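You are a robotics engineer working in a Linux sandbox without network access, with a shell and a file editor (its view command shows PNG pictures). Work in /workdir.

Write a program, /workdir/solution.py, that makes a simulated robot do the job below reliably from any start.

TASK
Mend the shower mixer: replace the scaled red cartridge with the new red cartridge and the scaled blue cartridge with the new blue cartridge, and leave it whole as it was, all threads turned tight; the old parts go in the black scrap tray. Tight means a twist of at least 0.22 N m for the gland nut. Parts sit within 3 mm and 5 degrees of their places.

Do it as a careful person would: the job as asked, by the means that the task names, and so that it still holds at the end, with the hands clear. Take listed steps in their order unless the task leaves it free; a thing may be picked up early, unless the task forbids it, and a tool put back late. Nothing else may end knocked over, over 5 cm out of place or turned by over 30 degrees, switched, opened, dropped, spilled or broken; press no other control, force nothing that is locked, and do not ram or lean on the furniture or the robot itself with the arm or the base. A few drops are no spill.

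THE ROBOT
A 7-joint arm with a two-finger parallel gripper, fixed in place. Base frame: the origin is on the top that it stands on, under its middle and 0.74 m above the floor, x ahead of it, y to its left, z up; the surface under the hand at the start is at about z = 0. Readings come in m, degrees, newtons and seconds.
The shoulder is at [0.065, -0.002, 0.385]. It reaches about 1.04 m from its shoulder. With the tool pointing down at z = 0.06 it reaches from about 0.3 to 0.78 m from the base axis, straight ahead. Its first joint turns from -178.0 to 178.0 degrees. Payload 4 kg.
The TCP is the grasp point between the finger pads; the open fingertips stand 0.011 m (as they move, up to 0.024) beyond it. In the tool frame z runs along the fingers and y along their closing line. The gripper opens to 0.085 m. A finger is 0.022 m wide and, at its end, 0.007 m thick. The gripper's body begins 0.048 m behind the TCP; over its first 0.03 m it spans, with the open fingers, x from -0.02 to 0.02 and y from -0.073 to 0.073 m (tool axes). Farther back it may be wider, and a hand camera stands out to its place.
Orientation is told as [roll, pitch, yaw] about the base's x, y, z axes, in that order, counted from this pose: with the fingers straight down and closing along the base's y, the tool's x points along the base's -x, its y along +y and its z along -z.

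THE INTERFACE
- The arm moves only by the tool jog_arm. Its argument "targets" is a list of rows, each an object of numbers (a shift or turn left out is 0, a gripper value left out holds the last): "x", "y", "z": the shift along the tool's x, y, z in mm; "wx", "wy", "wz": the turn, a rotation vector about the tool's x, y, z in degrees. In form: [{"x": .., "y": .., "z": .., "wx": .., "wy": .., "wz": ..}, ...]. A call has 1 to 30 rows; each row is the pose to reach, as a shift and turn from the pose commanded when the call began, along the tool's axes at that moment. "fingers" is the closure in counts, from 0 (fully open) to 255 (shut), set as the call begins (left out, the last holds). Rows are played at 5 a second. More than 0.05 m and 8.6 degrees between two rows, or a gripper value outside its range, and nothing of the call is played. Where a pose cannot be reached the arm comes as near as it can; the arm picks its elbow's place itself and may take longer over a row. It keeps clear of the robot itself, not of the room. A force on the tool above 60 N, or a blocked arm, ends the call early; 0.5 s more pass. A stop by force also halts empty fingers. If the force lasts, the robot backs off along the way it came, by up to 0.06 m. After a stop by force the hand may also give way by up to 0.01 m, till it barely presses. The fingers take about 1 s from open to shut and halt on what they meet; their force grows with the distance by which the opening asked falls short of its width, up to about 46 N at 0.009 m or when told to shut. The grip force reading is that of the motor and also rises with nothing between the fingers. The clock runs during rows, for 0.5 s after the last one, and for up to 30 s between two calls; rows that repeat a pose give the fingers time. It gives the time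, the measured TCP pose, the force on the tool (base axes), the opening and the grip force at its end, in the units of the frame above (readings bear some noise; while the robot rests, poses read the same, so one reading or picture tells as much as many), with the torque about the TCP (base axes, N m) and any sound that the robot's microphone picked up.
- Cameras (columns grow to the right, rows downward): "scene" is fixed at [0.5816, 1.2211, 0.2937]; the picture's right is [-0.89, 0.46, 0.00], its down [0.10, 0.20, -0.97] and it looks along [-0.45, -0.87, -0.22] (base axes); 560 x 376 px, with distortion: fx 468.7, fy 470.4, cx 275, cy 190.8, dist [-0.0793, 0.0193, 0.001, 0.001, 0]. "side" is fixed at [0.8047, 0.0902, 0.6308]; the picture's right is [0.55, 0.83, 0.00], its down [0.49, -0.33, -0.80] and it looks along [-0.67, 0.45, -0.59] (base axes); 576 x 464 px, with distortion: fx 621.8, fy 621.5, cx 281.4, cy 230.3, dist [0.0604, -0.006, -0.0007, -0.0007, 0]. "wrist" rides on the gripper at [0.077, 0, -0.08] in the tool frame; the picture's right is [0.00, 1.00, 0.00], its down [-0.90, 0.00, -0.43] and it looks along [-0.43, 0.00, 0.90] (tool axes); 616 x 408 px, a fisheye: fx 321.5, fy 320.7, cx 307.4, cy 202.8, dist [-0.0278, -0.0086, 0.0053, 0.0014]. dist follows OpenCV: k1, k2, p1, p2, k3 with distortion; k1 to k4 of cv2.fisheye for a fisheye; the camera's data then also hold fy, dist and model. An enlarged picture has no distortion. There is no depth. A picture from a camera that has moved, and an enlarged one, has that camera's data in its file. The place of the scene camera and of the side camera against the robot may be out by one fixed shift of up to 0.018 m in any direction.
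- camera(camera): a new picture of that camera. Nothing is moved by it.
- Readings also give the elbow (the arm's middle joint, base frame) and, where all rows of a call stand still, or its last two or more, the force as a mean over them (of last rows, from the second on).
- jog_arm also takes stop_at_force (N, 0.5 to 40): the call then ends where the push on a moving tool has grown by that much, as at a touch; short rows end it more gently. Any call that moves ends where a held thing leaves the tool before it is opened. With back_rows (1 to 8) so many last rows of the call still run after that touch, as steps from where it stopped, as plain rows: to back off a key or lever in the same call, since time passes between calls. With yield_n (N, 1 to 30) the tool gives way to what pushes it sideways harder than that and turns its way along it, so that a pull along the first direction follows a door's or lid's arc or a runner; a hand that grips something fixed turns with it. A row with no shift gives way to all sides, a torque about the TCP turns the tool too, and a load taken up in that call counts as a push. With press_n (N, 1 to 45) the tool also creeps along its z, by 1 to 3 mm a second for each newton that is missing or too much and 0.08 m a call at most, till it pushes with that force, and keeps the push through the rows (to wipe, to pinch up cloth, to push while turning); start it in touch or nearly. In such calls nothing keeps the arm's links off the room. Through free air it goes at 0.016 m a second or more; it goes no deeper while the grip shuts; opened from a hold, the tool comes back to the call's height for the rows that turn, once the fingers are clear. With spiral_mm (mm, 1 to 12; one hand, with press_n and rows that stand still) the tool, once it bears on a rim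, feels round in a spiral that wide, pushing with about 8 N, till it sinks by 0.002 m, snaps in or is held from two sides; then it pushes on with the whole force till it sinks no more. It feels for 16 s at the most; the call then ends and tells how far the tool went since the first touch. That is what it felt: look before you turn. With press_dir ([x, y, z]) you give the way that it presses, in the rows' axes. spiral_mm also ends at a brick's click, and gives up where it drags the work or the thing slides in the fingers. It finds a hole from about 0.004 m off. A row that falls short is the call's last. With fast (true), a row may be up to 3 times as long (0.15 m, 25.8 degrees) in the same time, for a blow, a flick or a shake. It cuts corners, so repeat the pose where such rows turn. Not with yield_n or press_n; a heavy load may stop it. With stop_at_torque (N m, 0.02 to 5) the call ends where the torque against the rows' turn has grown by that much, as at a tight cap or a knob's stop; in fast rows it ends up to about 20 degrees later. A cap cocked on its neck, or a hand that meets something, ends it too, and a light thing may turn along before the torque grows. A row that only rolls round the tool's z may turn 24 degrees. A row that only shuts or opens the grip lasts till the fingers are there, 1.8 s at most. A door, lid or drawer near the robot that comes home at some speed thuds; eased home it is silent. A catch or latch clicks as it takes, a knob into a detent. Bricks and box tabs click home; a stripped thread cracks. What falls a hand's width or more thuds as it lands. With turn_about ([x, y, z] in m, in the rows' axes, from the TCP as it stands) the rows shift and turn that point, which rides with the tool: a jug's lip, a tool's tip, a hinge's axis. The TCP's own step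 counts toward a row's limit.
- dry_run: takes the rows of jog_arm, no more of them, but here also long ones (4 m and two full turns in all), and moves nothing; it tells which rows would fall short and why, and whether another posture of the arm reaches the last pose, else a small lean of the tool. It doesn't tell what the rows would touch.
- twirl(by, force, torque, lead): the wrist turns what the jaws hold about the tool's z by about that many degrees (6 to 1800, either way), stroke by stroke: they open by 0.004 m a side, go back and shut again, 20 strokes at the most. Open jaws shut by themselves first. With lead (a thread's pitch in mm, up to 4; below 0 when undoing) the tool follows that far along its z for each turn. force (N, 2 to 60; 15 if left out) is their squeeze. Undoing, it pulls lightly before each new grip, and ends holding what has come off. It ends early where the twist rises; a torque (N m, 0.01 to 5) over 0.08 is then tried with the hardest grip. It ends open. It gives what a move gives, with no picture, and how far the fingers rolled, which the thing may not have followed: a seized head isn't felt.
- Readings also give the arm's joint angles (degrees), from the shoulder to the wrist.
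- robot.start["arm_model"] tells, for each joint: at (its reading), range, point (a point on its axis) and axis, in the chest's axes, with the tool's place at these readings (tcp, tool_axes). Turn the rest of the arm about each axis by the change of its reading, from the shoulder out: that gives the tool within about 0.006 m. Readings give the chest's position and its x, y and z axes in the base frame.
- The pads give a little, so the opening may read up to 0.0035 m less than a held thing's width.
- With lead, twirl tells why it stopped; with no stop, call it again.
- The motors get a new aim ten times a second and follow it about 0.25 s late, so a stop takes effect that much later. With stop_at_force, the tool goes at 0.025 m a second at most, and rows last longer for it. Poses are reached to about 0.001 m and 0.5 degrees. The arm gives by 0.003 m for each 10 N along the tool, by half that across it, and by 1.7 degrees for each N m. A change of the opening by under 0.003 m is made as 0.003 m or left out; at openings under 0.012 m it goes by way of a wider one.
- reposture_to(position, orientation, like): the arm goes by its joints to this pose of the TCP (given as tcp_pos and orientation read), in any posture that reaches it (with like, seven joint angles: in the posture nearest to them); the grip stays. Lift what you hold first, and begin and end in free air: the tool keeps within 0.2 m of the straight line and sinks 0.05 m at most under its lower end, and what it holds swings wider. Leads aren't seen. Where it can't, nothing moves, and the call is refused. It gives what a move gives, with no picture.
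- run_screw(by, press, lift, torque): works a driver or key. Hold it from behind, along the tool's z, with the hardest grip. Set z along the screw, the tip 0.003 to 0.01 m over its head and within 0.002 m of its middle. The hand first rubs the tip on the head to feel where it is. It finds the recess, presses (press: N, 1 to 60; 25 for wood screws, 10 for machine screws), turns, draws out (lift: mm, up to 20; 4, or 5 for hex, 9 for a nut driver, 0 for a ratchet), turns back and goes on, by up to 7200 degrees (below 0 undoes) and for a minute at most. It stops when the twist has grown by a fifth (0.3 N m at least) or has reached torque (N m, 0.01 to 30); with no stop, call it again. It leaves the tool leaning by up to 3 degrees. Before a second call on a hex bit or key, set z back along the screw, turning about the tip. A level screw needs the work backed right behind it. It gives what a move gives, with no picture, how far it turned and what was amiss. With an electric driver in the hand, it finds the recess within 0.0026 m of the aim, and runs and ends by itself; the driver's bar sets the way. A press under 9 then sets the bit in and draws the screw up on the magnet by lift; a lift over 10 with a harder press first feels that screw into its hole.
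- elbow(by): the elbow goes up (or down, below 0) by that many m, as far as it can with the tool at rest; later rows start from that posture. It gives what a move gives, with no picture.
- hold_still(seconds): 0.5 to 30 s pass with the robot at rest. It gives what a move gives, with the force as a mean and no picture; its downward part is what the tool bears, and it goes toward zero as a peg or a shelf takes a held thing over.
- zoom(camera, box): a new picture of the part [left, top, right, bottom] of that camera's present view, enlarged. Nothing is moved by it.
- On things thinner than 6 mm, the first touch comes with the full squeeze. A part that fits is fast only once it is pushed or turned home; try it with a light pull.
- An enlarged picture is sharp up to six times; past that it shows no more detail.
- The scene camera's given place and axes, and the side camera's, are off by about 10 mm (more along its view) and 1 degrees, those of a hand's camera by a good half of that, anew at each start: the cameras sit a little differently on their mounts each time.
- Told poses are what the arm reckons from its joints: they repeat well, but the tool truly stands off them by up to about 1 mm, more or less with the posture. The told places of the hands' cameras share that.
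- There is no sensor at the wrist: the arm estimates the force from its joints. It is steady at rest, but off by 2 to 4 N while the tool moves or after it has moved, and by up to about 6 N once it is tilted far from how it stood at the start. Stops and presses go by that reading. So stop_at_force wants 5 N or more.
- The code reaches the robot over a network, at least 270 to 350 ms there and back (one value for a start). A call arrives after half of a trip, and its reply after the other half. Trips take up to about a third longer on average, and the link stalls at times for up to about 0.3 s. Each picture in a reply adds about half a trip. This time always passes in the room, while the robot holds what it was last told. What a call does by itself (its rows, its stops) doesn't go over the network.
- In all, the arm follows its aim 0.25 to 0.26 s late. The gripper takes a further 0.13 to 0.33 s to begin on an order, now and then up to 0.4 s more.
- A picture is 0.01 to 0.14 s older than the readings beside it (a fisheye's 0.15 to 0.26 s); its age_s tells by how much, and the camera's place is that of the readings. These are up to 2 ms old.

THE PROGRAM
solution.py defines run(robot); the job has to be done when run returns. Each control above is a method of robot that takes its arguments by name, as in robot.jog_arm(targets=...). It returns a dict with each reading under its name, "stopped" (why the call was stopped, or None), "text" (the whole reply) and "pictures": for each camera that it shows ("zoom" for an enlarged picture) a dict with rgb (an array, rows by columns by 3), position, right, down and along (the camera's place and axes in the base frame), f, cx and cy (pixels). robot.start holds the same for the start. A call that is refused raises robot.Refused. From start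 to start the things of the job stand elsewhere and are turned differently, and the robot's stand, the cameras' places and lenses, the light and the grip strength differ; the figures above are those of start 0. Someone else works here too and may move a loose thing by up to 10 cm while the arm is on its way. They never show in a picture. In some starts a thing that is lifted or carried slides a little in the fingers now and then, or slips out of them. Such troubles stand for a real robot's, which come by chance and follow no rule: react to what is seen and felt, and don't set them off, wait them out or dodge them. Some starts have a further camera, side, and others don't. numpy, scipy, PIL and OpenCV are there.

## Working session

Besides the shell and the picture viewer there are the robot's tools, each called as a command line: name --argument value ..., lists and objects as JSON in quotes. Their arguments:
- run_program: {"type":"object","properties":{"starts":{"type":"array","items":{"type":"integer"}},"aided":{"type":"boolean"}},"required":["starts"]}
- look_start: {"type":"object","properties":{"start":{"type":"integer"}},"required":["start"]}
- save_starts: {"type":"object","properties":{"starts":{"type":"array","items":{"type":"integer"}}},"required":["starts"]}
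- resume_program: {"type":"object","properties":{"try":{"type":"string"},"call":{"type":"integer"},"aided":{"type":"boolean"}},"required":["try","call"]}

Start 0 reads:
t: 0.0
tcp_pos: [0.2104, 0.4092, 0.337]
orientation: [0.1, 0.0, 0.1]
force: [-0.1, 0.2, -0.2]
torque: [-0.03, 0.0, 0.0]
finger_gap: 0.0852
grasp_force: 0.1
joint angles: [65.0, 21.2, -6.5, 93.6, 2.6, 65.3, 108.0]
elbow: [0.129, 0.1351, 0.778]
chest position: [0.0001, -0.0002, 0.3849]
chest axes: [[1.0, -0.0002, 0.0], [0.0002, 1.0, 0.0], [0.0, 0.0, 1.0]]
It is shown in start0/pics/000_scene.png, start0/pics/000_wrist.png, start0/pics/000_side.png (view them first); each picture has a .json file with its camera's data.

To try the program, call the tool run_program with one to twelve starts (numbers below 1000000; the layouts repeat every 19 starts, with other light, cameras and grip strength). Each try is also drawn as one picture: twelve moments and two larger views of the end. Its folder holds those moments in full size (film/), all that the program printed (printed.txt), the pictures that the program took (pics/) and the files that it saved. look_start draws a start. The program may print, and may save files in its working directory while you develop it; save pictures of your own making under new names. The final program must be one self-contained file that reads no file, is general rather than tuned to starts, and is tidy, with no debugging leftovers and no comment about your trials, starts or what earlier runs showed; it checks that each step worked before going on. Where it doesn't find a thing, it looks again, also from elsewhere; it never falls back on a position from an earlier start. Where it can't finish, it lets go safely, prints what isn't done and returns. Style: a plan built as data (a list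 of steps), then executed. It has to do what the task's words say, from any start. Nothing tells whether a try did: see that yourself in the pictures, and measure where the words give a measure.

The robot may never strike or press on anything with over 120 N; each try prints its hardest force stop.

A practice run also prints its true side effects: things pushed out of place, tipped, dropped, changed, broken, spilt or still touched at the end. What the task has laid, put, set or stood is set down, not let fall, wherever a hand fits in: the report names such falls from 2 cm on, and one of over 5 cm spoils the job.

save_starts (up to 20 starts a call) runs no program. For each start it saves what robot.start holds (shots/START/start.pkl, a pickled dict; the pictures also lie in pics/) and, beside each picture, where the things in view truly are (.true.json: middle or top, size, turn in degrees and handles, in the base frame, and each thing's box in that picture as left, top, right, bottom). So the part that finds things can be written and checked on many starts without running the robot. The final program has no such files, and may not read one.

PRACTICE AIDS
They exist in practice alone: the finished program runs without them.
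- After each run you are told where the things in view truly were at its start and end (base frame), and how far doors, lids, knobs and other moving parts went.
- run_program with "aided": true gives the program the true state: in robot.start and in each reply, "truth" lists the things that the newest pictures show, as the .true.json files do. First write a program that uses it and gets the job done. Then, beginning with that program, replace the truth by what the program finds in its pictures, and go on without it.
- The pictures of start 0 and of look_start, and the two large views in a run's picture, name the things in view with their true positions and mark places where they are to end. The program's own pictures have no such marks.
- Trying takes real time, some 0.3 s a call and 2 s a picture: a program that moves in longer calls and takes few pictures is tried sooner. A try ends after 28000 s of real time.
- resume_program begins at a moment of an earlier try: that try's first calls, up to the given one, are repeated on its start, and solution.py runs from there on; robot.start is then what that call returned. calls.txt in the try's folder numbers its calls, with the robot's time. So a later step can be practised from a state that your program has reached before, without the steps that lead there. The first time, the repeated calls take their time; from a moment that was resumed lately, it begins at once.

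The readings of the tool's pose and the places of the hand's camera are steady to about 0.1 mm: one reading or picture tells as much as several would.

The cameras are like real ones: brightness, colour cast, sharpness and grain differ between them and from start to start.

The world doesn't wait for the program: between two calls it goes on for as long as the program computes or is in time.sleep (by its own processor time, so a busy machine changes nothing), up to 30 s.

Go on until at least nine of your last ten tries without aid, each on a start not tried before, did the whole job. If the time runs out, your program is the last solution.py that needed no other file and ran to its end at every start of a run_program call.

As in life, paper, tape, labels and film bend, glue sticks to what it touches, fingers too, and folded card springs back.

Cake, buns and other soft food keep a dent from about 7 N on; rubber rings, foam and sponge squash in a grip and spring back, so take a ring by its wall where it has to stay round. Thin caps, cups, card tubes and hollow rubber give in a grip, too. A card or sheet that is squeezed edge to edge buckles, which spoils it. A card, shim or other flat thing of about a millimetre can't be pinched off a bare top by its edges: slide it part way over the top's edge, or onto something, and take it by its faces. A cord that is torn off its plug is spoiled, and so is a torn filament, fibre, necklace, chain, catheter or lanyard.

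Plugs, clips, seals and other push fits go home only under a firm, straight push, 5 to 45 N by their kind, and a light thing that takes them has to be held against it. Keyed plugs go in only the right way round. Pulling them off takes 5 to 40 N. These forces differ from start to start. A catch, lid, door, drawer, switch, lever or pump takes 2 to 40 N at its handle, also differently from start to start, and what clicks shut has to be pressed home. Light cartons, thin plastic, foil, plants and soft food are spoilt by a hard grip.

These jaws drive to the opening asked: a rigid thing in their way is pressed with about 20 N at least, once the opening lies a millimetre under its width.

```bash
cd /workdir; ls -laR . | head -50; cat start0/pics/*.json; nproc; free -g; python3 -V; python3 -c "import cv2, scipy, numpy; print(cv2.__version__, scipy.__version__, numpy.__version__)"; pip list 2>/dev/null
```

```text
.:
total 16
drwxr-xr-x  4 agent agent 4096 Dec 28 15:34 .
drwxr-xr-x 22 root  root  4096 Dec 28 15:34 ..
drwxr-xr-x  2 agent agent 4096 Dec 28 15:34 pics
drwxr-xr-x  3 agent agent 4096 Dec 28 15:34 start0

./pics:
total 8
drwxr-xr-x 2 agent agent 4096 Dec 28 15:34 .
drwxr-xr-x 4 agent agent 4096 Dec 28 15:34 ..

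./start0:
total 12
drwxr-xr-x 3 agent agent 4096 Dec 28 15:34 .
drwxr-xr-x 4 agent agent 4096 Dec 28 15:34 ..
drwxr-xr-x 2 agent agent 4096 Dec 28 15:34 pics

./start0/pics:
total 1004
drwxr-xr-x 2 agent agent   4096 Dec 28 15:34 .
drwxr-xr-x 3 agent agent   4096 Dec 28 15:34 ..
-rw-r--r-- 1 agent agent    272 Jan  1  1970 000_scene.json
-rw-r--r-- 1 agent agent 325309 Jan  1  1970 000_scene.png
-rw-r--r-- 1 agent agent    274 Jan  1  1970 000_side.json
-rw-r--r-- 1 agent agent 353151 Jan  1  1970 000_side.png
-rw-r--r-- 1 agent agent    272 Jan  1  1970 000_wrist.json
-rw-r--r-- 1 agent agent 320214 Jan  1  1970 000_wrist.png
{"position": [0.5816, 1.2211, 0.2937], "right": [-0.8884, 0.459, 0.0], "down": [0.1027, 0.1989, -0.9746], "along": [-0.4474, -0.8659, -0.2238], "f": 468.7, "cx": 275.0, "cy": 190.8, "fy": 470.4, "dist": [-0.0793, 0.0193, 0.001, 0.001, 0], "model": "radial", "age_s": 0.05}{"position": [0.8047, 0.0902, 0.6308], "right": [0.5543, 0.8323, 0.0], "down": [0.4941, -0.329, -0.8047], "along": [-0.6698, 0.446, -0.5937], "f": 621.8, "cx": 281.4, "cy": 230.3, "fy": 621.5, "dist": [0.0604, -0.006, -0.0007, -0.0007, 0], "model": "radial", "age_s": 0.023}{"position": [0.1329, 0.4087, 0.4174], "right": [-0.0014, 1.0, 0.0028], "down": [0.9029, 0.0001, 0.4298], "along": [0.4298, 0.0031, -0.9029], "f": 321.5, "cx": 307.4, "cy": 202.8, "fy": 320.7, "dist": [-0.0278, -0.0086, 0.0053, 0.0014], "model": "fisheye", "age_s": 0.238}2
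               total        used        free      shared  buff/cache   available
Mem:               3           0           3           0           0           3
Swap:              0           0           0
Python 3.13.15
4.12.0 1.16.1 2.3.5
```

View /workdir/start0/pics/000_scene.png

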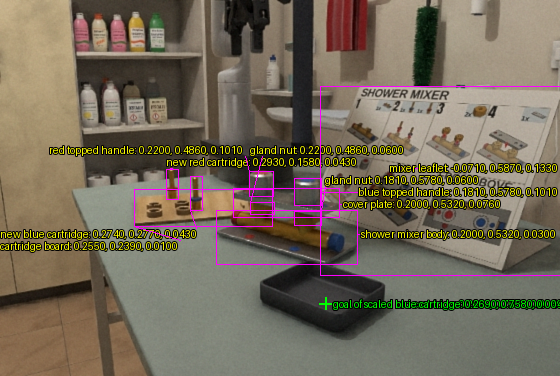

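View /workdir/start0/pics/000_wrist.png

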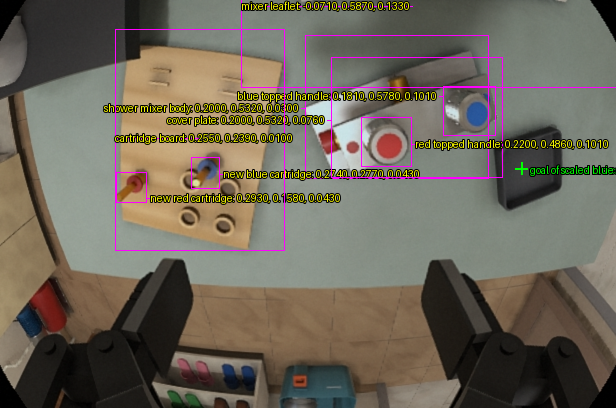

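View /workdir/start0/pics/000_side.png

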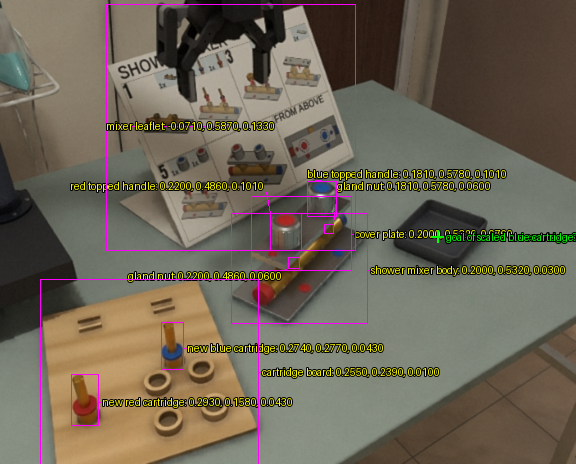

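save_starts --starts '[0,1,2,3,4,5,6,7,8,9,10,11,12,13,14,15,16,17,18]'

```text
shots/0: start.pkl, pics/000_scene.true.json, pics/000_wrist.true.json, pics/000_side.true.json
shots/1: start.pkl, pics/000_scene.true.json, pics/000_wrist.true.json, pics/000_side.true.json
shots/2: start.pkl, pics/000_scene.true.json, pics/000_wrist.true.json, pics/000_side.true.json
shots/3: start.pkl, pics/000_scene.true.json, pics/000_wrist.true.json, pics/000_side.true.json
shots/4: start.pkl, pics/000_scene.true.json, pics/000_wrist.true.json, pics/000_side.true.json
shots/5: start.pkl, pics/000_scene.true.json, pics/000_wrist.true.json, pics/000_side.true.json
shots/6: start.pkl, pics/000_scene.true.json, pics/000_wrist.true.json, pics/000_side.true.json
shots/7: start.pkl, pics/000_scene.true.json, pics/000_wrist.true.json, pics/000_side.true.json
shots/8: start.pkl, pics/000_scene.true.json, pics/000_wrist.true.json, pics/000_side.true.json
shots/9: start.pkl, pics/000_scene.true.json, pics/000_wrist.true.json, pics/000_side.true.json
shots/10: start.pkl, pics/000_scene.true.json, pics/000_wrist.true.json, pics/000_side.true.json
shots/11: start.pkl, pics/000_scene.true.json, pics/000_wrist.true.json, pics/000_side.true.json
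shots/12: start.pkl, pics/000_scene.true.json, pics/000_wrist.true.json, pics/000_side.true.json
shots/13: start.pkl, pics/000_scene.true.json, pics/000_wrist.true.json, pics/000_side.true.json
shots/14: start.pkl, pics/000_scene.true.json, pics/000_wrist.true.json, pics/000_side.true.json
shots/15: start.pkl, pics/000_scene.true.json, pics/000_wrist.true.json, pics/000_side.true.json
shots/16: start.pkl, pics/000_scene.true.json, pics/000_wrist.true.json, pics/000_side.true.json
shots/17: start.pkl, pics/000_scene.true.json, pics/000_wrist.true.json, pics/000_side.true.json
shots/18: start.pkl, pics/000_scene.true.json, pics/000_wrist.true.json, pics/000_side.true.json
```

```bash
cd /workdir; ls shots/0 shots/0/pics; cat shots/0/pics/000_wrist.true.json; echo; python3 -c "
import pickle
d=pickle.load(open('shots/0/start.pkl','rb'))
for k,v in d.items():
    if k=='pictures':
        for c,p in v.items(): print(c,{a:(b if a!='rgb' else b.shape) for a,b in p.items()})
    else: print(k,repr(v))
"
```

```text
shots/0:
pics
start.pkl

shots/0/pics:
000_scene.json
000_scene.png
000_scene.true.json
000_side.json
000_side.png
000_side.true.json
000_wrist.json
000_wrist.png
000_wrist.true.json
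{"time_s": 0.0, "things": [{"name": "shower mixer body", "centre": [0.2, 0.532, 0.03], "size": [0.24, 0.1, 0.06], "yaw": 113.0, "tilt": 0, "foot_top_z": [0.0, 0.06], "box": [305, 35, 488, 178]}, {"name": "new red cartridge", "centre": [0.293, 0.158, 0.043], "size": [0.027, 0.027, 0.07], "yaw": -48.0, "tilt": 0, "foot_top_z": [0.008, 0.078], "box": [116, 172, 146, 202]}, {"name": "new blue cartridge", "centre": [0.274, 0.277, 0.043], "size": [0.027, 0.027, 0.07], "yaw": 155.0, "tilt": 0, "foot_top_z": [0.008, 0.078], "box": [191, 157, 219, 188]}, {"name": "cover plate", "centre": [0.2, 0.532, 0.076], "size": [0.19, 0.056, 0.01], "yaw": 113.0, "tilt": 0, "foot_top_z": [0.071, 0.081], "box": [331, 57, 502, 177]}, {"name": "gland nut", "centre": [0.22, 0.486, 0.06], "size": [0.039, 0.045, 0.022], "yaw": 113.0, "tilt": 0, "foot_top_z": [0.049, 0.071]}, {"name": "red topped handle", "centre": [0.22, 0.486, 0.101], "size": [0.042, 0.042, 0.036], "yaw": 113.0, "tilt": 0, "foot_top_z": [0.083, 0.119], "box": [361, 117, 411, 166]}, {"name": "gland nut", "centre": [0.181, 0.578, 0.06], "size": [0.039, 0.045, 0.022], "yaw": 113.0, "tilt": 0, "foot_top_z": [0.049, 0.071]}, {"name": "blue topped handle", "centre": [0.181, 0.578, 0.101], "size": [0.042, 0.042, 0.036], "yaw": 113.0, "tilt": 0, "foot_top_z": [0.083, 0.119], "box": [443, 86, 495, 135]}, {"name": "black scrap tray", "top": [0.269, 0.758, 0.004], "size": [0.116, 0.096], "yaw": 109.0}, {"name": "cartridge board", "centre": [0.255, 0.239, 0.01], "size": [0.22, 0.28, 0.02], "yaw": 77.0, "tilt": 0, "foot_top_z": [0.0, 0.02], "box": [115, 29, 284, 250]}, {"name": "mixer leaflet", "centre": [-0.071, 0.587, 0.133], "size": [0.42, 0.193, 0.265], "yaw": 101.0, "tilt": 0, "foot_top_z": [0.0, 0.265], "box": [241, -147, 646, 87]}]}
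stopped None
text 't: 0.0\ntcp_pos: [0.2104, 0.4092, 0.337]\norientation: [0.1, 0.0, 0.1]\nforce: [-0.1, 0.2, -0.2]\ntorque: [-0.03, 0.0, 0.0]\nfinger_gap: 0.0852\ngrasp_force: 0.1\njoint angles: [65.0, 21.2, -6.5, 93.6, 2.6, 65.3, 108.0]\nelbow: [0.129, 0.1351, 0.778]\nchest position: [0.0001, -0.0002, 0.3849]\nchest axes: [[1.0, -0.0002, 0.0], [0.0002, 1.0, 0.0], [0.0, 0.0, 1.0]]'
t 0.0
tcp_pos [0.2104, 0.4092, 0.337]
orientation [0.1, 0.0, 0.1]
force [-0.1, 0.2, -0.2]
torque [-0.03, 0.0, 0.0]
finger_gap 0.0852
grasp_force 0.1
joint angles [65.0, 21.2, -6.5, 93.6, 2.6, 65.3, 108.0]
elbow [0.129, 0.1351, 0.778]
chest position [0.0001, -0.0002, 0.3849]
chest axes [[1.0, -0.0002, 0.0], [0.0002, 1.0, 0.0], [0.0, 0.0, 1.0]]
scene {'position': array([0.5816, 1.2211, 0.2937]), 'right': array([-0.8884,  0.459 ,  0.    ]), 'down': array([ 0.1027,  0.1989, -0.9746]), 'along': array([-0.4474, -0.8659, -0.2238]), 'f': 468.7, 'cx': 275.0, 'cy': 190.8, 'fy': 470.4, 'dist': array([-0.0793,  0.0193,  0.001 ,  0.001 ,  0.    ]), 'model': 'radial', 'age_s': 0.05, 'rgb': (376, 560, 3)}
wrist {'position': array([0.1329, 0.4087, 0.4174]), 'right': array([-0.0014,  1.    ,  0.0028]), 'down': array([9.029e-01, 1.000e-04, 4.298e-01]), 'along': array([ 0.4298,  0.0031, -0.9029]), 'f': 321.5, 'cx': 307.4, 'cy': 202.8, 'fy': 320.7, 'dist': array([-0.0278, -0.0086,  0.0053,  0.0014]), 'model': 'fisheye', 'age_s': 0.238, 'rgb': (408, 616, 3)}
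side {'position': array([0.8047, 0.0902, 0.6308]), 'right': array([0.5543, 0.8323, 0.    ]), 'down': array([ 0.4941, -0.329 , -0.8047]), 'along': array([-0.6698,  0.446 , -0.5937]), 'f': 621.8, 'cx': 281.4, 'cy': 230.3, 'fy': 621.5, 'dist': array([ 0.0604, -0.006 , -0.0007, -0.0007,  0.    ]), 'model': 'radial', 'age_s': 0.023, 'rgb': (464, 576, 3)}
arm_model {'at': [65.01, 21.15, -6.46, 93.64, 2.56, 65.28, 107.96], 'range': [[-175.0, 175.0], [-126.0, 126.0], [-175.0, 175.0], [2.0, 145.0], [-175.0, 175.0], [-117.0, 117.0], [-175.0, 175.0]], 'point': [[0.06, 0.0, -0.1283], [0.0649, -0.0023, 0.0], [0.1027, 0.0639, 0.1962], [0.1288, 0.1347, 0.3927], [0.1809, 0.3171, 0.306], [0.2103, 0.4088, 0.2619], [0.2102, 0.409, 0.0944]], 'axis': [[0.0, 0.0, 1.0], [-0.9064, 0.4224, 0.0], [-0.1524, -0.3271, -0.9326], [-0.945, 0.3246, 0.0406], [-0.2792, -0.8649, 0.417], [-0.9517, 0.3072, 0.0], [-0.0004, -0.0012, 1.0]], 'slides': [False, False, False, False, False, False, False], 'tcp': [0.2103, 0.4092, -0.0476], 'tool_axes': [[-1.0, -0.0011, -0.0004], [-0.0011, 1.0, 0.0012], [0.0004, 0.0012, -1.0]]}
```

```bash
cd /workdir; python3 -c "
import pickle,json,glob
for s in range(19):
    d=pickle.load(open(f'shots/{s}/start.pkl','rb'))
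    print('==',s,d['tcp_pos'],d['orientation'],d['joint angles'],list(d['pictures']), d['chest position'])
    T={}
    for f in sorted(glob.glob(f'shots/{s}/pics/*.true.json')):
        for t in json.load(open(f))['things']:
            T[(t['name'],tuple(t.get('centre',t.get('top'))))]=t
    for k,t in T.items():
        if 'gland' in k[0] and s>2: continue
        print('   ',k,t['size'],t['yaw'])
"
```

```text
== 0 [0.2104, 0.4092, 0.337] [0.1, 0.0, 0.1] [65.0, 21.2, -6.5, 93.6, 2.6, 65.3, 108.0] ['scene', 'wrist', 'side'] [0.0001, -0.0002, 0.3849]
    ('shower mixer body', (0.2, 0.532, 0.03)) [0.24, 0.1, 0.06] 113.0
    ('new red cartridge', (0.293, 0.158, 0.043)) [0.027, 0.027, 0.07] -48.0
    ('new blue cartridge', (0.274, 0.277, 0.043)) [0.027, 0.027, 0.07] 155.0
    ('cover plate', (0.2, 0.532, 0.076)) [0.19, 0.056, 0.01] 113.0
    ('gland nut', (0.22, 0.486, 0.06)) [0.039, 0.045, 0.022] 113.0
    ('red topped handle', (0.22, 0.486, 0.101)) [0.042, 0.042, 0.036] 113.0
    ('gland nut', (0.181, 0.578, 0.06)) [0.039, 0.045, 0.022] 113.0
    ('blue topped handle', (0.181, 0.578, 0.101)) [0.042, 0.042, 0.036] 113.0
    ('black scrap tray', (0.269, 0.758, 0.004)) [0.116, 0.096] 109.0
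    ('cartridge board', (0.255, 0.239, 0.01)) [0.22, 0.28, 0.02] 77.0
    ('mixer leaflet', (-0.071, 0.587, 0.133)) [0.42, 0.193, 0.265] 101.0
== 1 [0.1692, 0.4305, 0.3167] [0.1, 0.0, 0.0] [70.4, 23.5, -7.4, 94.2, 3.3, 62.5, 101.3] ['scene', 'wrist', 'side'] [-0.0001, -0.0001, 0.3847]
    ('shower mixer body', (0.556, 0.469, 0.03)) [0.24, 0.1, 0.06] 87.0
    ('new red cartridge', (0.462, 0.176, 0.043)) [0.027, 0.027, 0.07] 105.0
    ('new blue cartridge', (0.394, 0.213, 0.043)) [0.027, 0.027, 0.07] -71.0
    ('cover plate', (0.556, 0.469, 0.076)) [0.19, 0.056, 0.01] 87.0
    ('gland nut', (0.553, 0.419, 0.06)) [0.039, 0.045, 0.022] 87.0
    ('red topped handle', (0.553, 0.419, 0.101)) [0.042, 0.042, 0.036] 87.0
    ('gland nut', (0.559, 0.519, 0.06)) [0.039, 0.045, 0.022] 87.0
    ('blue topped handle', (0.559, 0.519, 0.101)) [0.042, 0.042, 0.036] 87.0
    ('black scrap tray', (0.464, 0.715, 0.004)) [0.116, 0.096] 77.0
    ('mixer leaflet', (0.062, 0.512, 0.133)) [0.42, 0.193, 0.265] 82.0
== 2 [0.1312, 0.4126, 0.3316] [0.1, 0.0, 0.0] [75.5, 19.4, -6.0, 97.4, 2.2, 63.3, 97.8] ['scene', 'wrist', 'side'] [0.0002, -0.0001, 0.3849]
    ('shower mixer body', (0.461, 0.45, 0.03)) [0.24, 0.1, 0.06] -149.0
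    ('new red cartridge', (0.781, 0.445, 0.043)) [0.027, 0.027, 0.07] -24.0
    ('new blue cartridge', (0.683, 0.376, 0.043)) [0.027, 0.027, 0.07] 147.0
    ('cover plate', (0.461, 0.45, 0.076)) [0.19, 0.056, 0.01] -149.0
    ('gland nut', (0.504, 0.476, 0.06)) [0.039, 0.045, 0.022] -149.0
    ('red topped handle', (0.504, 0.476, 0.101)) [0.042, 0.042, 0.036] -149.0
    ('gland nut', (0.418, 0.424, 0.06)) [0.039, 0.045, 0.022] -149.0
    ('blue topped handle', (0.418, 0.424, 0.101)) [0.042, 0.042, 0.036] -149.0
    ('black scrap tray', (0.228, 0.408, 0.004)) [0.116, 0.096] -152.0
    ('scrap tray', (0.228, 0.408, 0.014)) [0.13, 0.11, 0.028] -152.0
== 3 [-0.027, 0.4427, 0.3421] [-0.1, 0.0, 0.0] [96.4, 22.9, -6.6, 89.9, 2.8, 67.4, 76.5] ['scene', 'wrist', 'side'] [0.0002, 0.0001, 0.3849]
    ('shower mixer body', (0.233, 0.524, 0.03)) [0.24, 0.1, 0.06] 80.0
    ('new red cartridge', (0.319, 0.18, 0.043)) [0.027, 0.027, 0.07] -97.0
    ('new blue cartridge', (0.461, 0.323, 0.011)) [0.027, 0.027, 0.07] 100.0
    ('cover plate', (0.233, 0.524, 0.076)) [0.19, 0.056, 0.01] 80.0
    ('red topped handle', (0.224, 0.474, 0.101)) [0.042, 0.042, 0.036] 80.0
    ('blue topped handle', (0.241, 0.573, 0.101)) [0.042, 0.042, 0.036] 80.0
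    ('black scrap tray', (0.24, 0.792, 0.004)) [0.116, 0.096] 69.0
    ('mixer leaflet', (-0.058, 0.565, 0.133)) [0.42, 0.193, 0.265] 76.0
== 4 [0.5356, 0.0953, 0.3374] [0.1, -0.1, 0.0] [-20.6, 38.2, -56.6, 82.7, 32.1, 76.1, 142.0] ['scene', 'wrist', 'side'] [0.0, -0.0002, 0.3847]
    ('shower mixer body', (0.588, 0.11, 0.03)) [0.24, 0.1, 0.06] -177.0
    ('new red cartridge', (0.888, -0.033, 0.043)) [0.027, 0.027, 0.07] -58.0
    ('new blue cartridge', (0.841, 0.011, 0.043)) [0.027, 0.027, 0.07] -120.0
    ('cover plate', (0.588, 0.11, 0.076)) [0.19, 0.056, 0.01] -177.0
    ('red topped handle', (0.638, 0.113, 0.101)) [0.042, 0.042, 0.036] -177.0
    ('blue topped handle', (0.538, 0.107, 0.101)) [0.042, 0.042, 0.036] -177.0
    ('black scrap tray', (0.378, 0.215, 0.004)) [0.116, 0.096] 145.0
    ('mixer leaflet', (0.5, -0.176, 0.133)) [0.42, 0.193, 0.265] 127.0
    ('scrap tray', (0.378, 0.215, 0.014)) [0.13, 0.11, 0.028] 145.0
== 5 [-0.0145, 0.4446, 0.315] [0.1, 0.0, 0.0] [94.1, 24.4, -7.6, 93.1, 3.6, 62.7, 77.3] ['scene', 'wrist', 'side'] [-0.0, 0.0001, 0.3848]
    ('shower mixer body', (0.368, 0.478, 0.03)) [0.24, 0.1, 0.06] 118.0
    ('new red cartridge', (0.489, 0.148, 0.043)) [0.027, 0.027, 0.07] 119.0
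    ('new blue cartridge', (0.522, 0.253, 0.043)) [0.027, 0.027, 0.07] -89.0
    ('cover plate', (0.368, 0.478, 0.076)) [0.19, 0.056, 0.01] 118.0
    ('red topped handle', (0.392, 0.434, 0.101)) [0.042, 0.042, 0.036] 118.0
    ('blue topped handle', (0.345, 0.522, 0.101)) [0.042, 0.042, 0.036] 118.0
    ('black scrap tray', (0.415, 0.713, 0.004)) [0.116, 0.096] 119.0
    ('mixer leaflet', (0.024, 0.587, 0.133)) [0.42, 0.193, 0.265] 93.0
== 6 [0.279, 0.466, 0.2733] [0.0, 0.0, 0.0] [59.5, 35.0, -8.6, 83.5, 5.6, 62.0, 110.8] ['scene', 'wrist', 'side'] [-0.0001, -0.0002, 0.3847]
    ('shower mixer body', (0.414, 0.533, 0.03)) [0.24, 0.1, 0.06] 36.0
    ('new red cartridge', (0.521, 0.165, 0.043)) [0.027, 0.027, 0.07] -132.0
    ('new blue cartridge', (0.537, 0.267, 0.043)) [0.027, 0.027, 0.07] 98.0
    ('cover plate', (0.414, 0.533, 0.076)) [0.19, 0.056, 0.01] 36.0
    ('red topped handle', (0.374, 0.504, 0.101)) [0.042, 0.042, 0.036] 36.0
    ('blue topped handle', (0.455, 0.562, 0.101)) [0.042, 0.042, 0.036] 36.0
    ('black scrap tray', (0.389, 0.775, 0.004)) [0.116, 0.096] 85.0
    ('mixer leaflet', (0.062, 0.553, 0.133)) [0.42, 0.193, 0.265] 101.0
    ('cartridge board', (0.41, 0.196, 0.01)) [0.22, 0.28, 0.02] 97.0
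    ('scrap tray', (0.389, 0.775, 0.014)) [0.13, 0.11, 0.028] 85.0
== 7 [0.536, 0.0922, 0.3334] [0.1, -0.1, 0.0] [-21.2, 38.7, -57.0, 83.2, 32.8, 75.7, 141.9] ['scene', 'wrist', 'side'] [0.0, 0.0001, 0.3849]
    ('shower mixer body', (0.339, 0.412, 0.03)) [0.24, 0.1, 0.06] 75.0
    ('new red cartridge', (0.346, 0.109, 0.043)) [0.027, 0.027, 0.07] 165.0
    ('new blue cartridge', (0.289, 0.174, 0.043)) [0.027, 0.027, 0.07] -67.0
    ('cover plate', (0.339, 0.412, 0.076)) [0.19, 0.056, 0.01] 75.0
    ('red topped handle', (0.326, 0.364, 0.101)) [0.042, 0.042, 0.036] 75.0
    ('blue topped handle', (0.352, 0.461, 0.101)) [0.042, 0.042, 0.036] 75.0
    ('black scrap tray', (0.282, 0.661, 0.004)) [0.116, 0.096] 71.0
    ('cartridge board', (0.32, 0.134, 0.01)) [0.22, 0.28, 0.02] 88.0
== 8 [0.4975, -0.2635, 0.3043] [0.0, -0.1, 0.1] [-14.4, 33.4, 27.9, 82.8, -16.2, 67.7, -135.4] ['scene', 'wrist', 'side'] [-0.0001, 0.0001, 0.3847]
    ('shower mixer body', (0.614, 0.018, 0.03)) [0.24, 0.1, 0.06] 123.0
    ('new red cartridge', (0.869, -0.191, 0.043)) [0.027, 0.027, 0.07] -154.0
    ('new blue cartridge', (0.85, -0.12, 0.043)) [0.027, 0.027, 0.07] -124.0
    ('cover plate', (0.614, 0.018, 0.076)) [0.19, 0.056, 0.01] 123.0
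    ('red topped handle', (0.641, -0.024, 0.101)) [0.042, 0.042, 0.036] 123.0
    ('blue topped handle', (0.587, 0.06, 0.101)) [0.042, 0.042, 0.036] 123.0
    ('black scrap tray', (0.465, 0.205, 0.004)) [0.116, 0.096] 118.0
    ('mixer leaflet', (0.384, -0.141, 0.133)) [0.42, 0.193, 0.265] 138.0
    ('cartridge board', (0.818, -0.2, 0.01)) [0.22, 0.28, 0.02] 134.0
== 9 [0.1301, 0.5262, 0.2575] [0.0, 0.0, 0.0] [82.4, 37.4, 0.2, 81.4, -0.1, 61.2, 97.8] ['scene', 'wrist', 'side'] [-0.0002, 0.0, 0.3849]
    ('shower mixer body', (0.324, 0.459, 0.03)) [0.24, 0.1, 0.06] 70.0
    ('new red cartridge', (0.433, 0.183, 0.043)) [0.027, 0.027, 0.07] 14.0
    ('new blue cartridge', (0.479, 0.281, 0.035)) [0.027, 0.027, 0.07] 112.0
    ('cover plate', (0.324, 0.459, 0.076)) [0.19, 0.056, 0.01] 70.0
    ('red topped handle', (0.307, 0.412, 0.101)) [0.042, 0.042, 0.036] 70.0
    ('blue topped handle', (0.341, 0.506, 0.101)) [0.042, 0.042, 0.036] 70.0
    ('black scrap tray', (0.333, 0.69, 0.004)) [0.116, 0.096] 62.0
    ('mixer leaflet', (0.002, 0.562, 0.133)) [0.42, 0.193, 0.265] 87.0
    ('scrap tray', (0.333, 0.69, 0.014)) [0.13, 0.11, 0.028] 62.0
== 10 [0.5005, 0.1077, 0.2741] [0.0, -0.1, -0.1] [-15.1, 34.8, -44.9, 95.6, 27.4, 61.0, 141.6] ['scene', 'wrist', 'side'] [-0.0, -0.0, 0.3848]
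    ('shower mixer body', (0.322, 0.437, 0.03)) [0.24, 0.1, 0.06] 75.0
    ('new red cartridge', (0.482, 0.051, 0.043)) [0.027, 0.027, 0.07] 40.0
    ('new blue cartridge', (0.4, 0.168, 0.043)) [0.027, 0.027, 0.07] 95.0
    ('cover plate', (0.322, 0.437, 0.076)) [0.19, 0.056, 0.01] 75.0
    ('red topped handle', (0.309, 0.389, 0.101)) [0.042, 0.042, 0.036] 75.0
    ('blue topped handle', (0.335, 0.486, 0.101)) [0.042, 0.042, 0.036] 75.0
    ('black scrap tray', (0.365, 0.685, 0.004)) [0.116, 0.096] 86.0
    ('cartridge board', (0.415, 0.112, 0.01)) [0.22, 0.28, 0.02] 83.0
== 11 [0.2648, 0.3455, 0.2738] [0.0, 0.0, 0.0] [53.2, 21.8, -8.0, 106.3, 3.8, 52.2, 117.0] ['scene', 'wrist', 'side'] [0.0, -0.0001, 0.3848]
    ('shower mixer body', (0.162, 0.54, 0.03)) [0.24, 0.1, 0.06] 87.0
    ('new red cartridge', (0.405, 0.179, 0.043)) [0.027, 0.027, 0.07] 115.0
    ('new blue cartridge', (0.422, 0.338, 0.043)) [0.027, 0.027, 0.07] -118.0
    ('cover plate', (0.162, 0.54, 0.076)) [0.19, 0.056, 0.01] 87.0
    ('red topped handle', (0.16, 0.49, 0.101)) [0.042, 0.042, 0.036] 87.0
    ('blue topped handle', (0.164, 0.59, 0.101)) [0.042, 0.042, 0.036] 87.0
    ('black scrap tray', (0.232, 0.763, 0.004)) [0.116, 0.096] 67.0
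    ('cartridge board', (0.297, 0.234, 0.01)) [0.22, 0.28, 0.02] 94.0
    ('mixer leaflet', (-0.073, 0.55, 0.133)) [0.42, 0.193, 0.265] 75.0
== 12 [-0.1538, 0.4332, 0.3502] [0.1, 0.0, 0.0] [96.3, 29.8, -32.1, 82.0, 16.0, 72.7, 50.2] ['scene', 'wrist', 'side'] [0.0001, 0.0002, 0.385]
    ('shower mixer body', (0.159, 0.518, 0.03)) [0.24, 0.1, 0.06] 91.0
    ('new red cartridge', (0.303, 0.157, 0.043)) [0.027, 0.027, 0.07] -120.0
    ('new blue cartridge', (0.355, 0.349, 0.035)) [0.027, 0.027, 0.07] -82.0
    ('cover plate', (0.159, 0.518, 0.076)) [0.19, 0.056, 0.01] 91.0
    ('red topped handle', (0.16, 0.468, 0.101)) [0.042, 0.042, 0.036] 91.0
    ('blue topped handle', (0.158, 0.568, 0.101)) [0.042, 0.042, 0.036] 91.0
    ('black scrap tray', (0.176, 0.792, 0.004)) [0.116, 0.096] 103.0
    ('mixer leaflet', (-0.071, 0.576, 0.133)) [0.42, 0.193, 0.265] 87.0
== 13 [0.3943, 0.2954, 0.2493] [0.0, 0.0, 0.0] [34.6, 29.0, -9.7, 99.9, 6.0, 51.6, 133.2] ['scene', 'wrist', 'side'] [-0.0001, 0.0001, 0.3848]
    ('shower mixer body', (0.452, 0.49, 0.03)) [0.24, 0.1, 0.06] 80.0
    ('new red cartridge', (0.313, 0.103, 0.043)) [0.027, 0.027, 0.07] 46.0
    ('new blue cartridge', (0.485, 0.139, 0.035)) [0.027, 0.027, 0.07] 179.0
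    ('cover plate', (0.452, 0.49, 0.076)) [0.19, 0.056, 0.01] 80.0
    ('red topped handle', (0.443, 0.441, 0.101)) [0.042, 0.042, 0.036] 80.0
    ('blue topped handle', (0.461, 0.539, 0.101)) [0.042, 0.042, 0.036] 80.0
    ('black scrap tray', (0.293, 0.637, 0.004)) [0.116, 0.096] 89.0
    ('cartridge board', (0.306, 0.123, 0.01)) [0.22, 0.28, 0.02] 78.0
    ('mixer leaflet', (0.073, 0.513, 0.133)) [0.42, 0.193, 0.265] 97.0
    ('scrap tray', (0.293, 0.637, 0.014)) [0.13, 0.11, 0.028] 89.0
== 14 [0.5175, 0.1657, 0.3359] [0.0, -0.1, 0.0] [-7.6, 35.0, -46.8, 82.7, 26.0, 73.4, 138.5] ['scene', 'wrist', 'side'] [0.0001, 0.0001, 0.3848]
    ('shower mixer body', (0.515, 0.489, 0.03)) [0.24, 0.1, 0.06] 79.0
    ('new red cartridge', (0.548, 0.161, 0.043)) [0.027, 0.027, 0.07] -105.0
    ('new blue cartridge', (0.452, 0.269, 0.043)) [0.027, 0.027, 0.07] -99.0
    ('cover plate', (0.515, 0.489, 0.076)) [0.19, 0.056, 0.01] 79.0
    ('red topped handle', (0.505, 0.44, 0.101)) [0.042, 0.042, 0.036] 79.0
    ('blue topped handle', (0.525, 0.538, 0.101)) [0.042, 0.042, 0.036] 79.0
    ('black scrap tray', (0.387, 0.786, 0.004)) [0.116, 0.096] 56.0
    ('cartridge board', (0.455, 0.22, 0.01)) [0.22, 0.28, 0.02] 91.0
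== 15 [0.0833, 0.4521, 0.2919] [0.0, 0.1, -0.1] [80.4, 26.4, -9.4, 94.9, 4.8, 59.2, 88.7] ['scene', 'wrist', 'side'] [-0.0001, 0.0001, 0.3849]
    ('shower mixer body', (0.29, 0.483, 0.03)) [0.24, 0.1, 0.06] 74.0
    ('new red cartridge', (0.377, 0.173, 0.043)) [0.027, 0.027, 0.07] -22.0
    ('new blue cartridge', (0.431, 0.228, 0.043)) [0.027, 0.027, 0.07] 17.0
    ('cover plate', (0.29, 0.483, 0.076)) [0.19, 0.056, 0.01] 74.0
    ('red topped handle', (0.276, 0.435, 0.101)) [0.042, 0.042, 0.036] 74.0
    ('blue topped handle', (0.304, 0.531, 0.101)) [0.042, 0.042, 0.036] 74.0
    ('black scrap tray', (0.373, 0.718, 0.004)) [0.116, 0.096] 80.0
    ('mixer leaflet', (0.016, 0.527, 0.133)) [0.42, 0.193, 0.265] 110.0
== 16 [0.2149, 0.499, 0.2974] [0.0, 0.0, 0.0] [76.4, 33.9, 6.4, 80.0, -3.9, 66.3, 110.5] ['scene', 'wrist', 'side'] [0.0001, -0.0001, 0.3848]
    ('shower mixer body', (0.393, 0.473, 0.03)) [0.24, 0.1, 0.06] -177.0
    ('new red cartridge', (0.637, 0.434, 0.043)) [0.027, 0.027, 0.07] -44.0
    ('new blue cartridge', (0.585, 0.563, 0.043)) [0.027, 0.027, 0.07] 60.0
    ('cover plate', (0.393, 0.473, 0.076)) [0.19, 0.056, 0.01] -177.0
    ('red topped handle', (0.443, 0.475, 0.101)) [0.042, 0.042, 0.036] -177.0
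    ('blue topped handle', (0.343, 0.471, 0.101)) [0.042, 0.042, 0.036] -177.0
    ('black scrap tray', (0.15, 0.421, 0.004)) [0.116, 0.096] -174.0
    ('scrap tray', (0.15, 0.421, 0.014)) [0.13, 0.11, 0.028] -174.0
== 17 [-0.0225, 0.459, 0.2604] [-0.1, 0.0, 0.0] [93.8, 30.3, -9.3, 94.9, 5.7, 55.3, 74.9] ['scene', 'wrist', 'side'] [0.0, -0.0001, 0.3847]
    ('shower mixer body', (0.314, 0.521, 0.03)) [0.24, 0.1, 0.06] 64.0
    ('new red cartridge', (0.402, 0.187, 0.043)) [0.027, 0.027, 0.07] 153.0
    ('new blue cartridge', (0.411, 0.266, 0.043)) [0.027, 0.027, 0.07] 86.0
    ('cover plate', (0.314, 0.521, 0.076)) [0.19, 0.056, 0.01] 64.0
    ('red topped handle', (0.292, 0.476, 0.101)) [0.042, 0.042, 0.036] 64.0
    ('blue topped handle', (0.336, 0.566, 0.101)) [0.042, 0.042, 0.036] 64.0
    ('black scrap tray', (0.378, 0.781, 0.004)) [0.116, 0.096] 96.0
    ('mixer leaflet', (0.045, 0.53, 0.133)) [0.42, 0.193, 0.265] 98.0Traceback (most recent call last):
  File "<string>", line 12, in <module>
    print('   ',k,t['size'],t['yaw'])
                  ~^^^^^^^^
KeyError: 'size'
```

```bash
cd /workdir; mkdir -p tmp; python3 -c "
import cv2,numpy as np
for cam in ['wrist','scene','side']:
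  for part,rng in enumerate([range(0,9),range(9,18)]):
    ims=[]
    for s in rng:
        im=cv2.imread(f'shots/{s}/pics/000_{cam}.png')
        if im is None: im=np.zeros((408,616,3),np.uint8)
        im=cv2.resize(im,(616,408)); cv2.putText(im,str(s),(10,30),0,1,(0,255,255),2); ims.append(im)
    cv2.imwrite(f'tmp/m_{cam}{part}.png',np.vstack([np.hstack(ims[i:i+3]) for i in (0,3,6)]))
"
```

```text
(no output)
```

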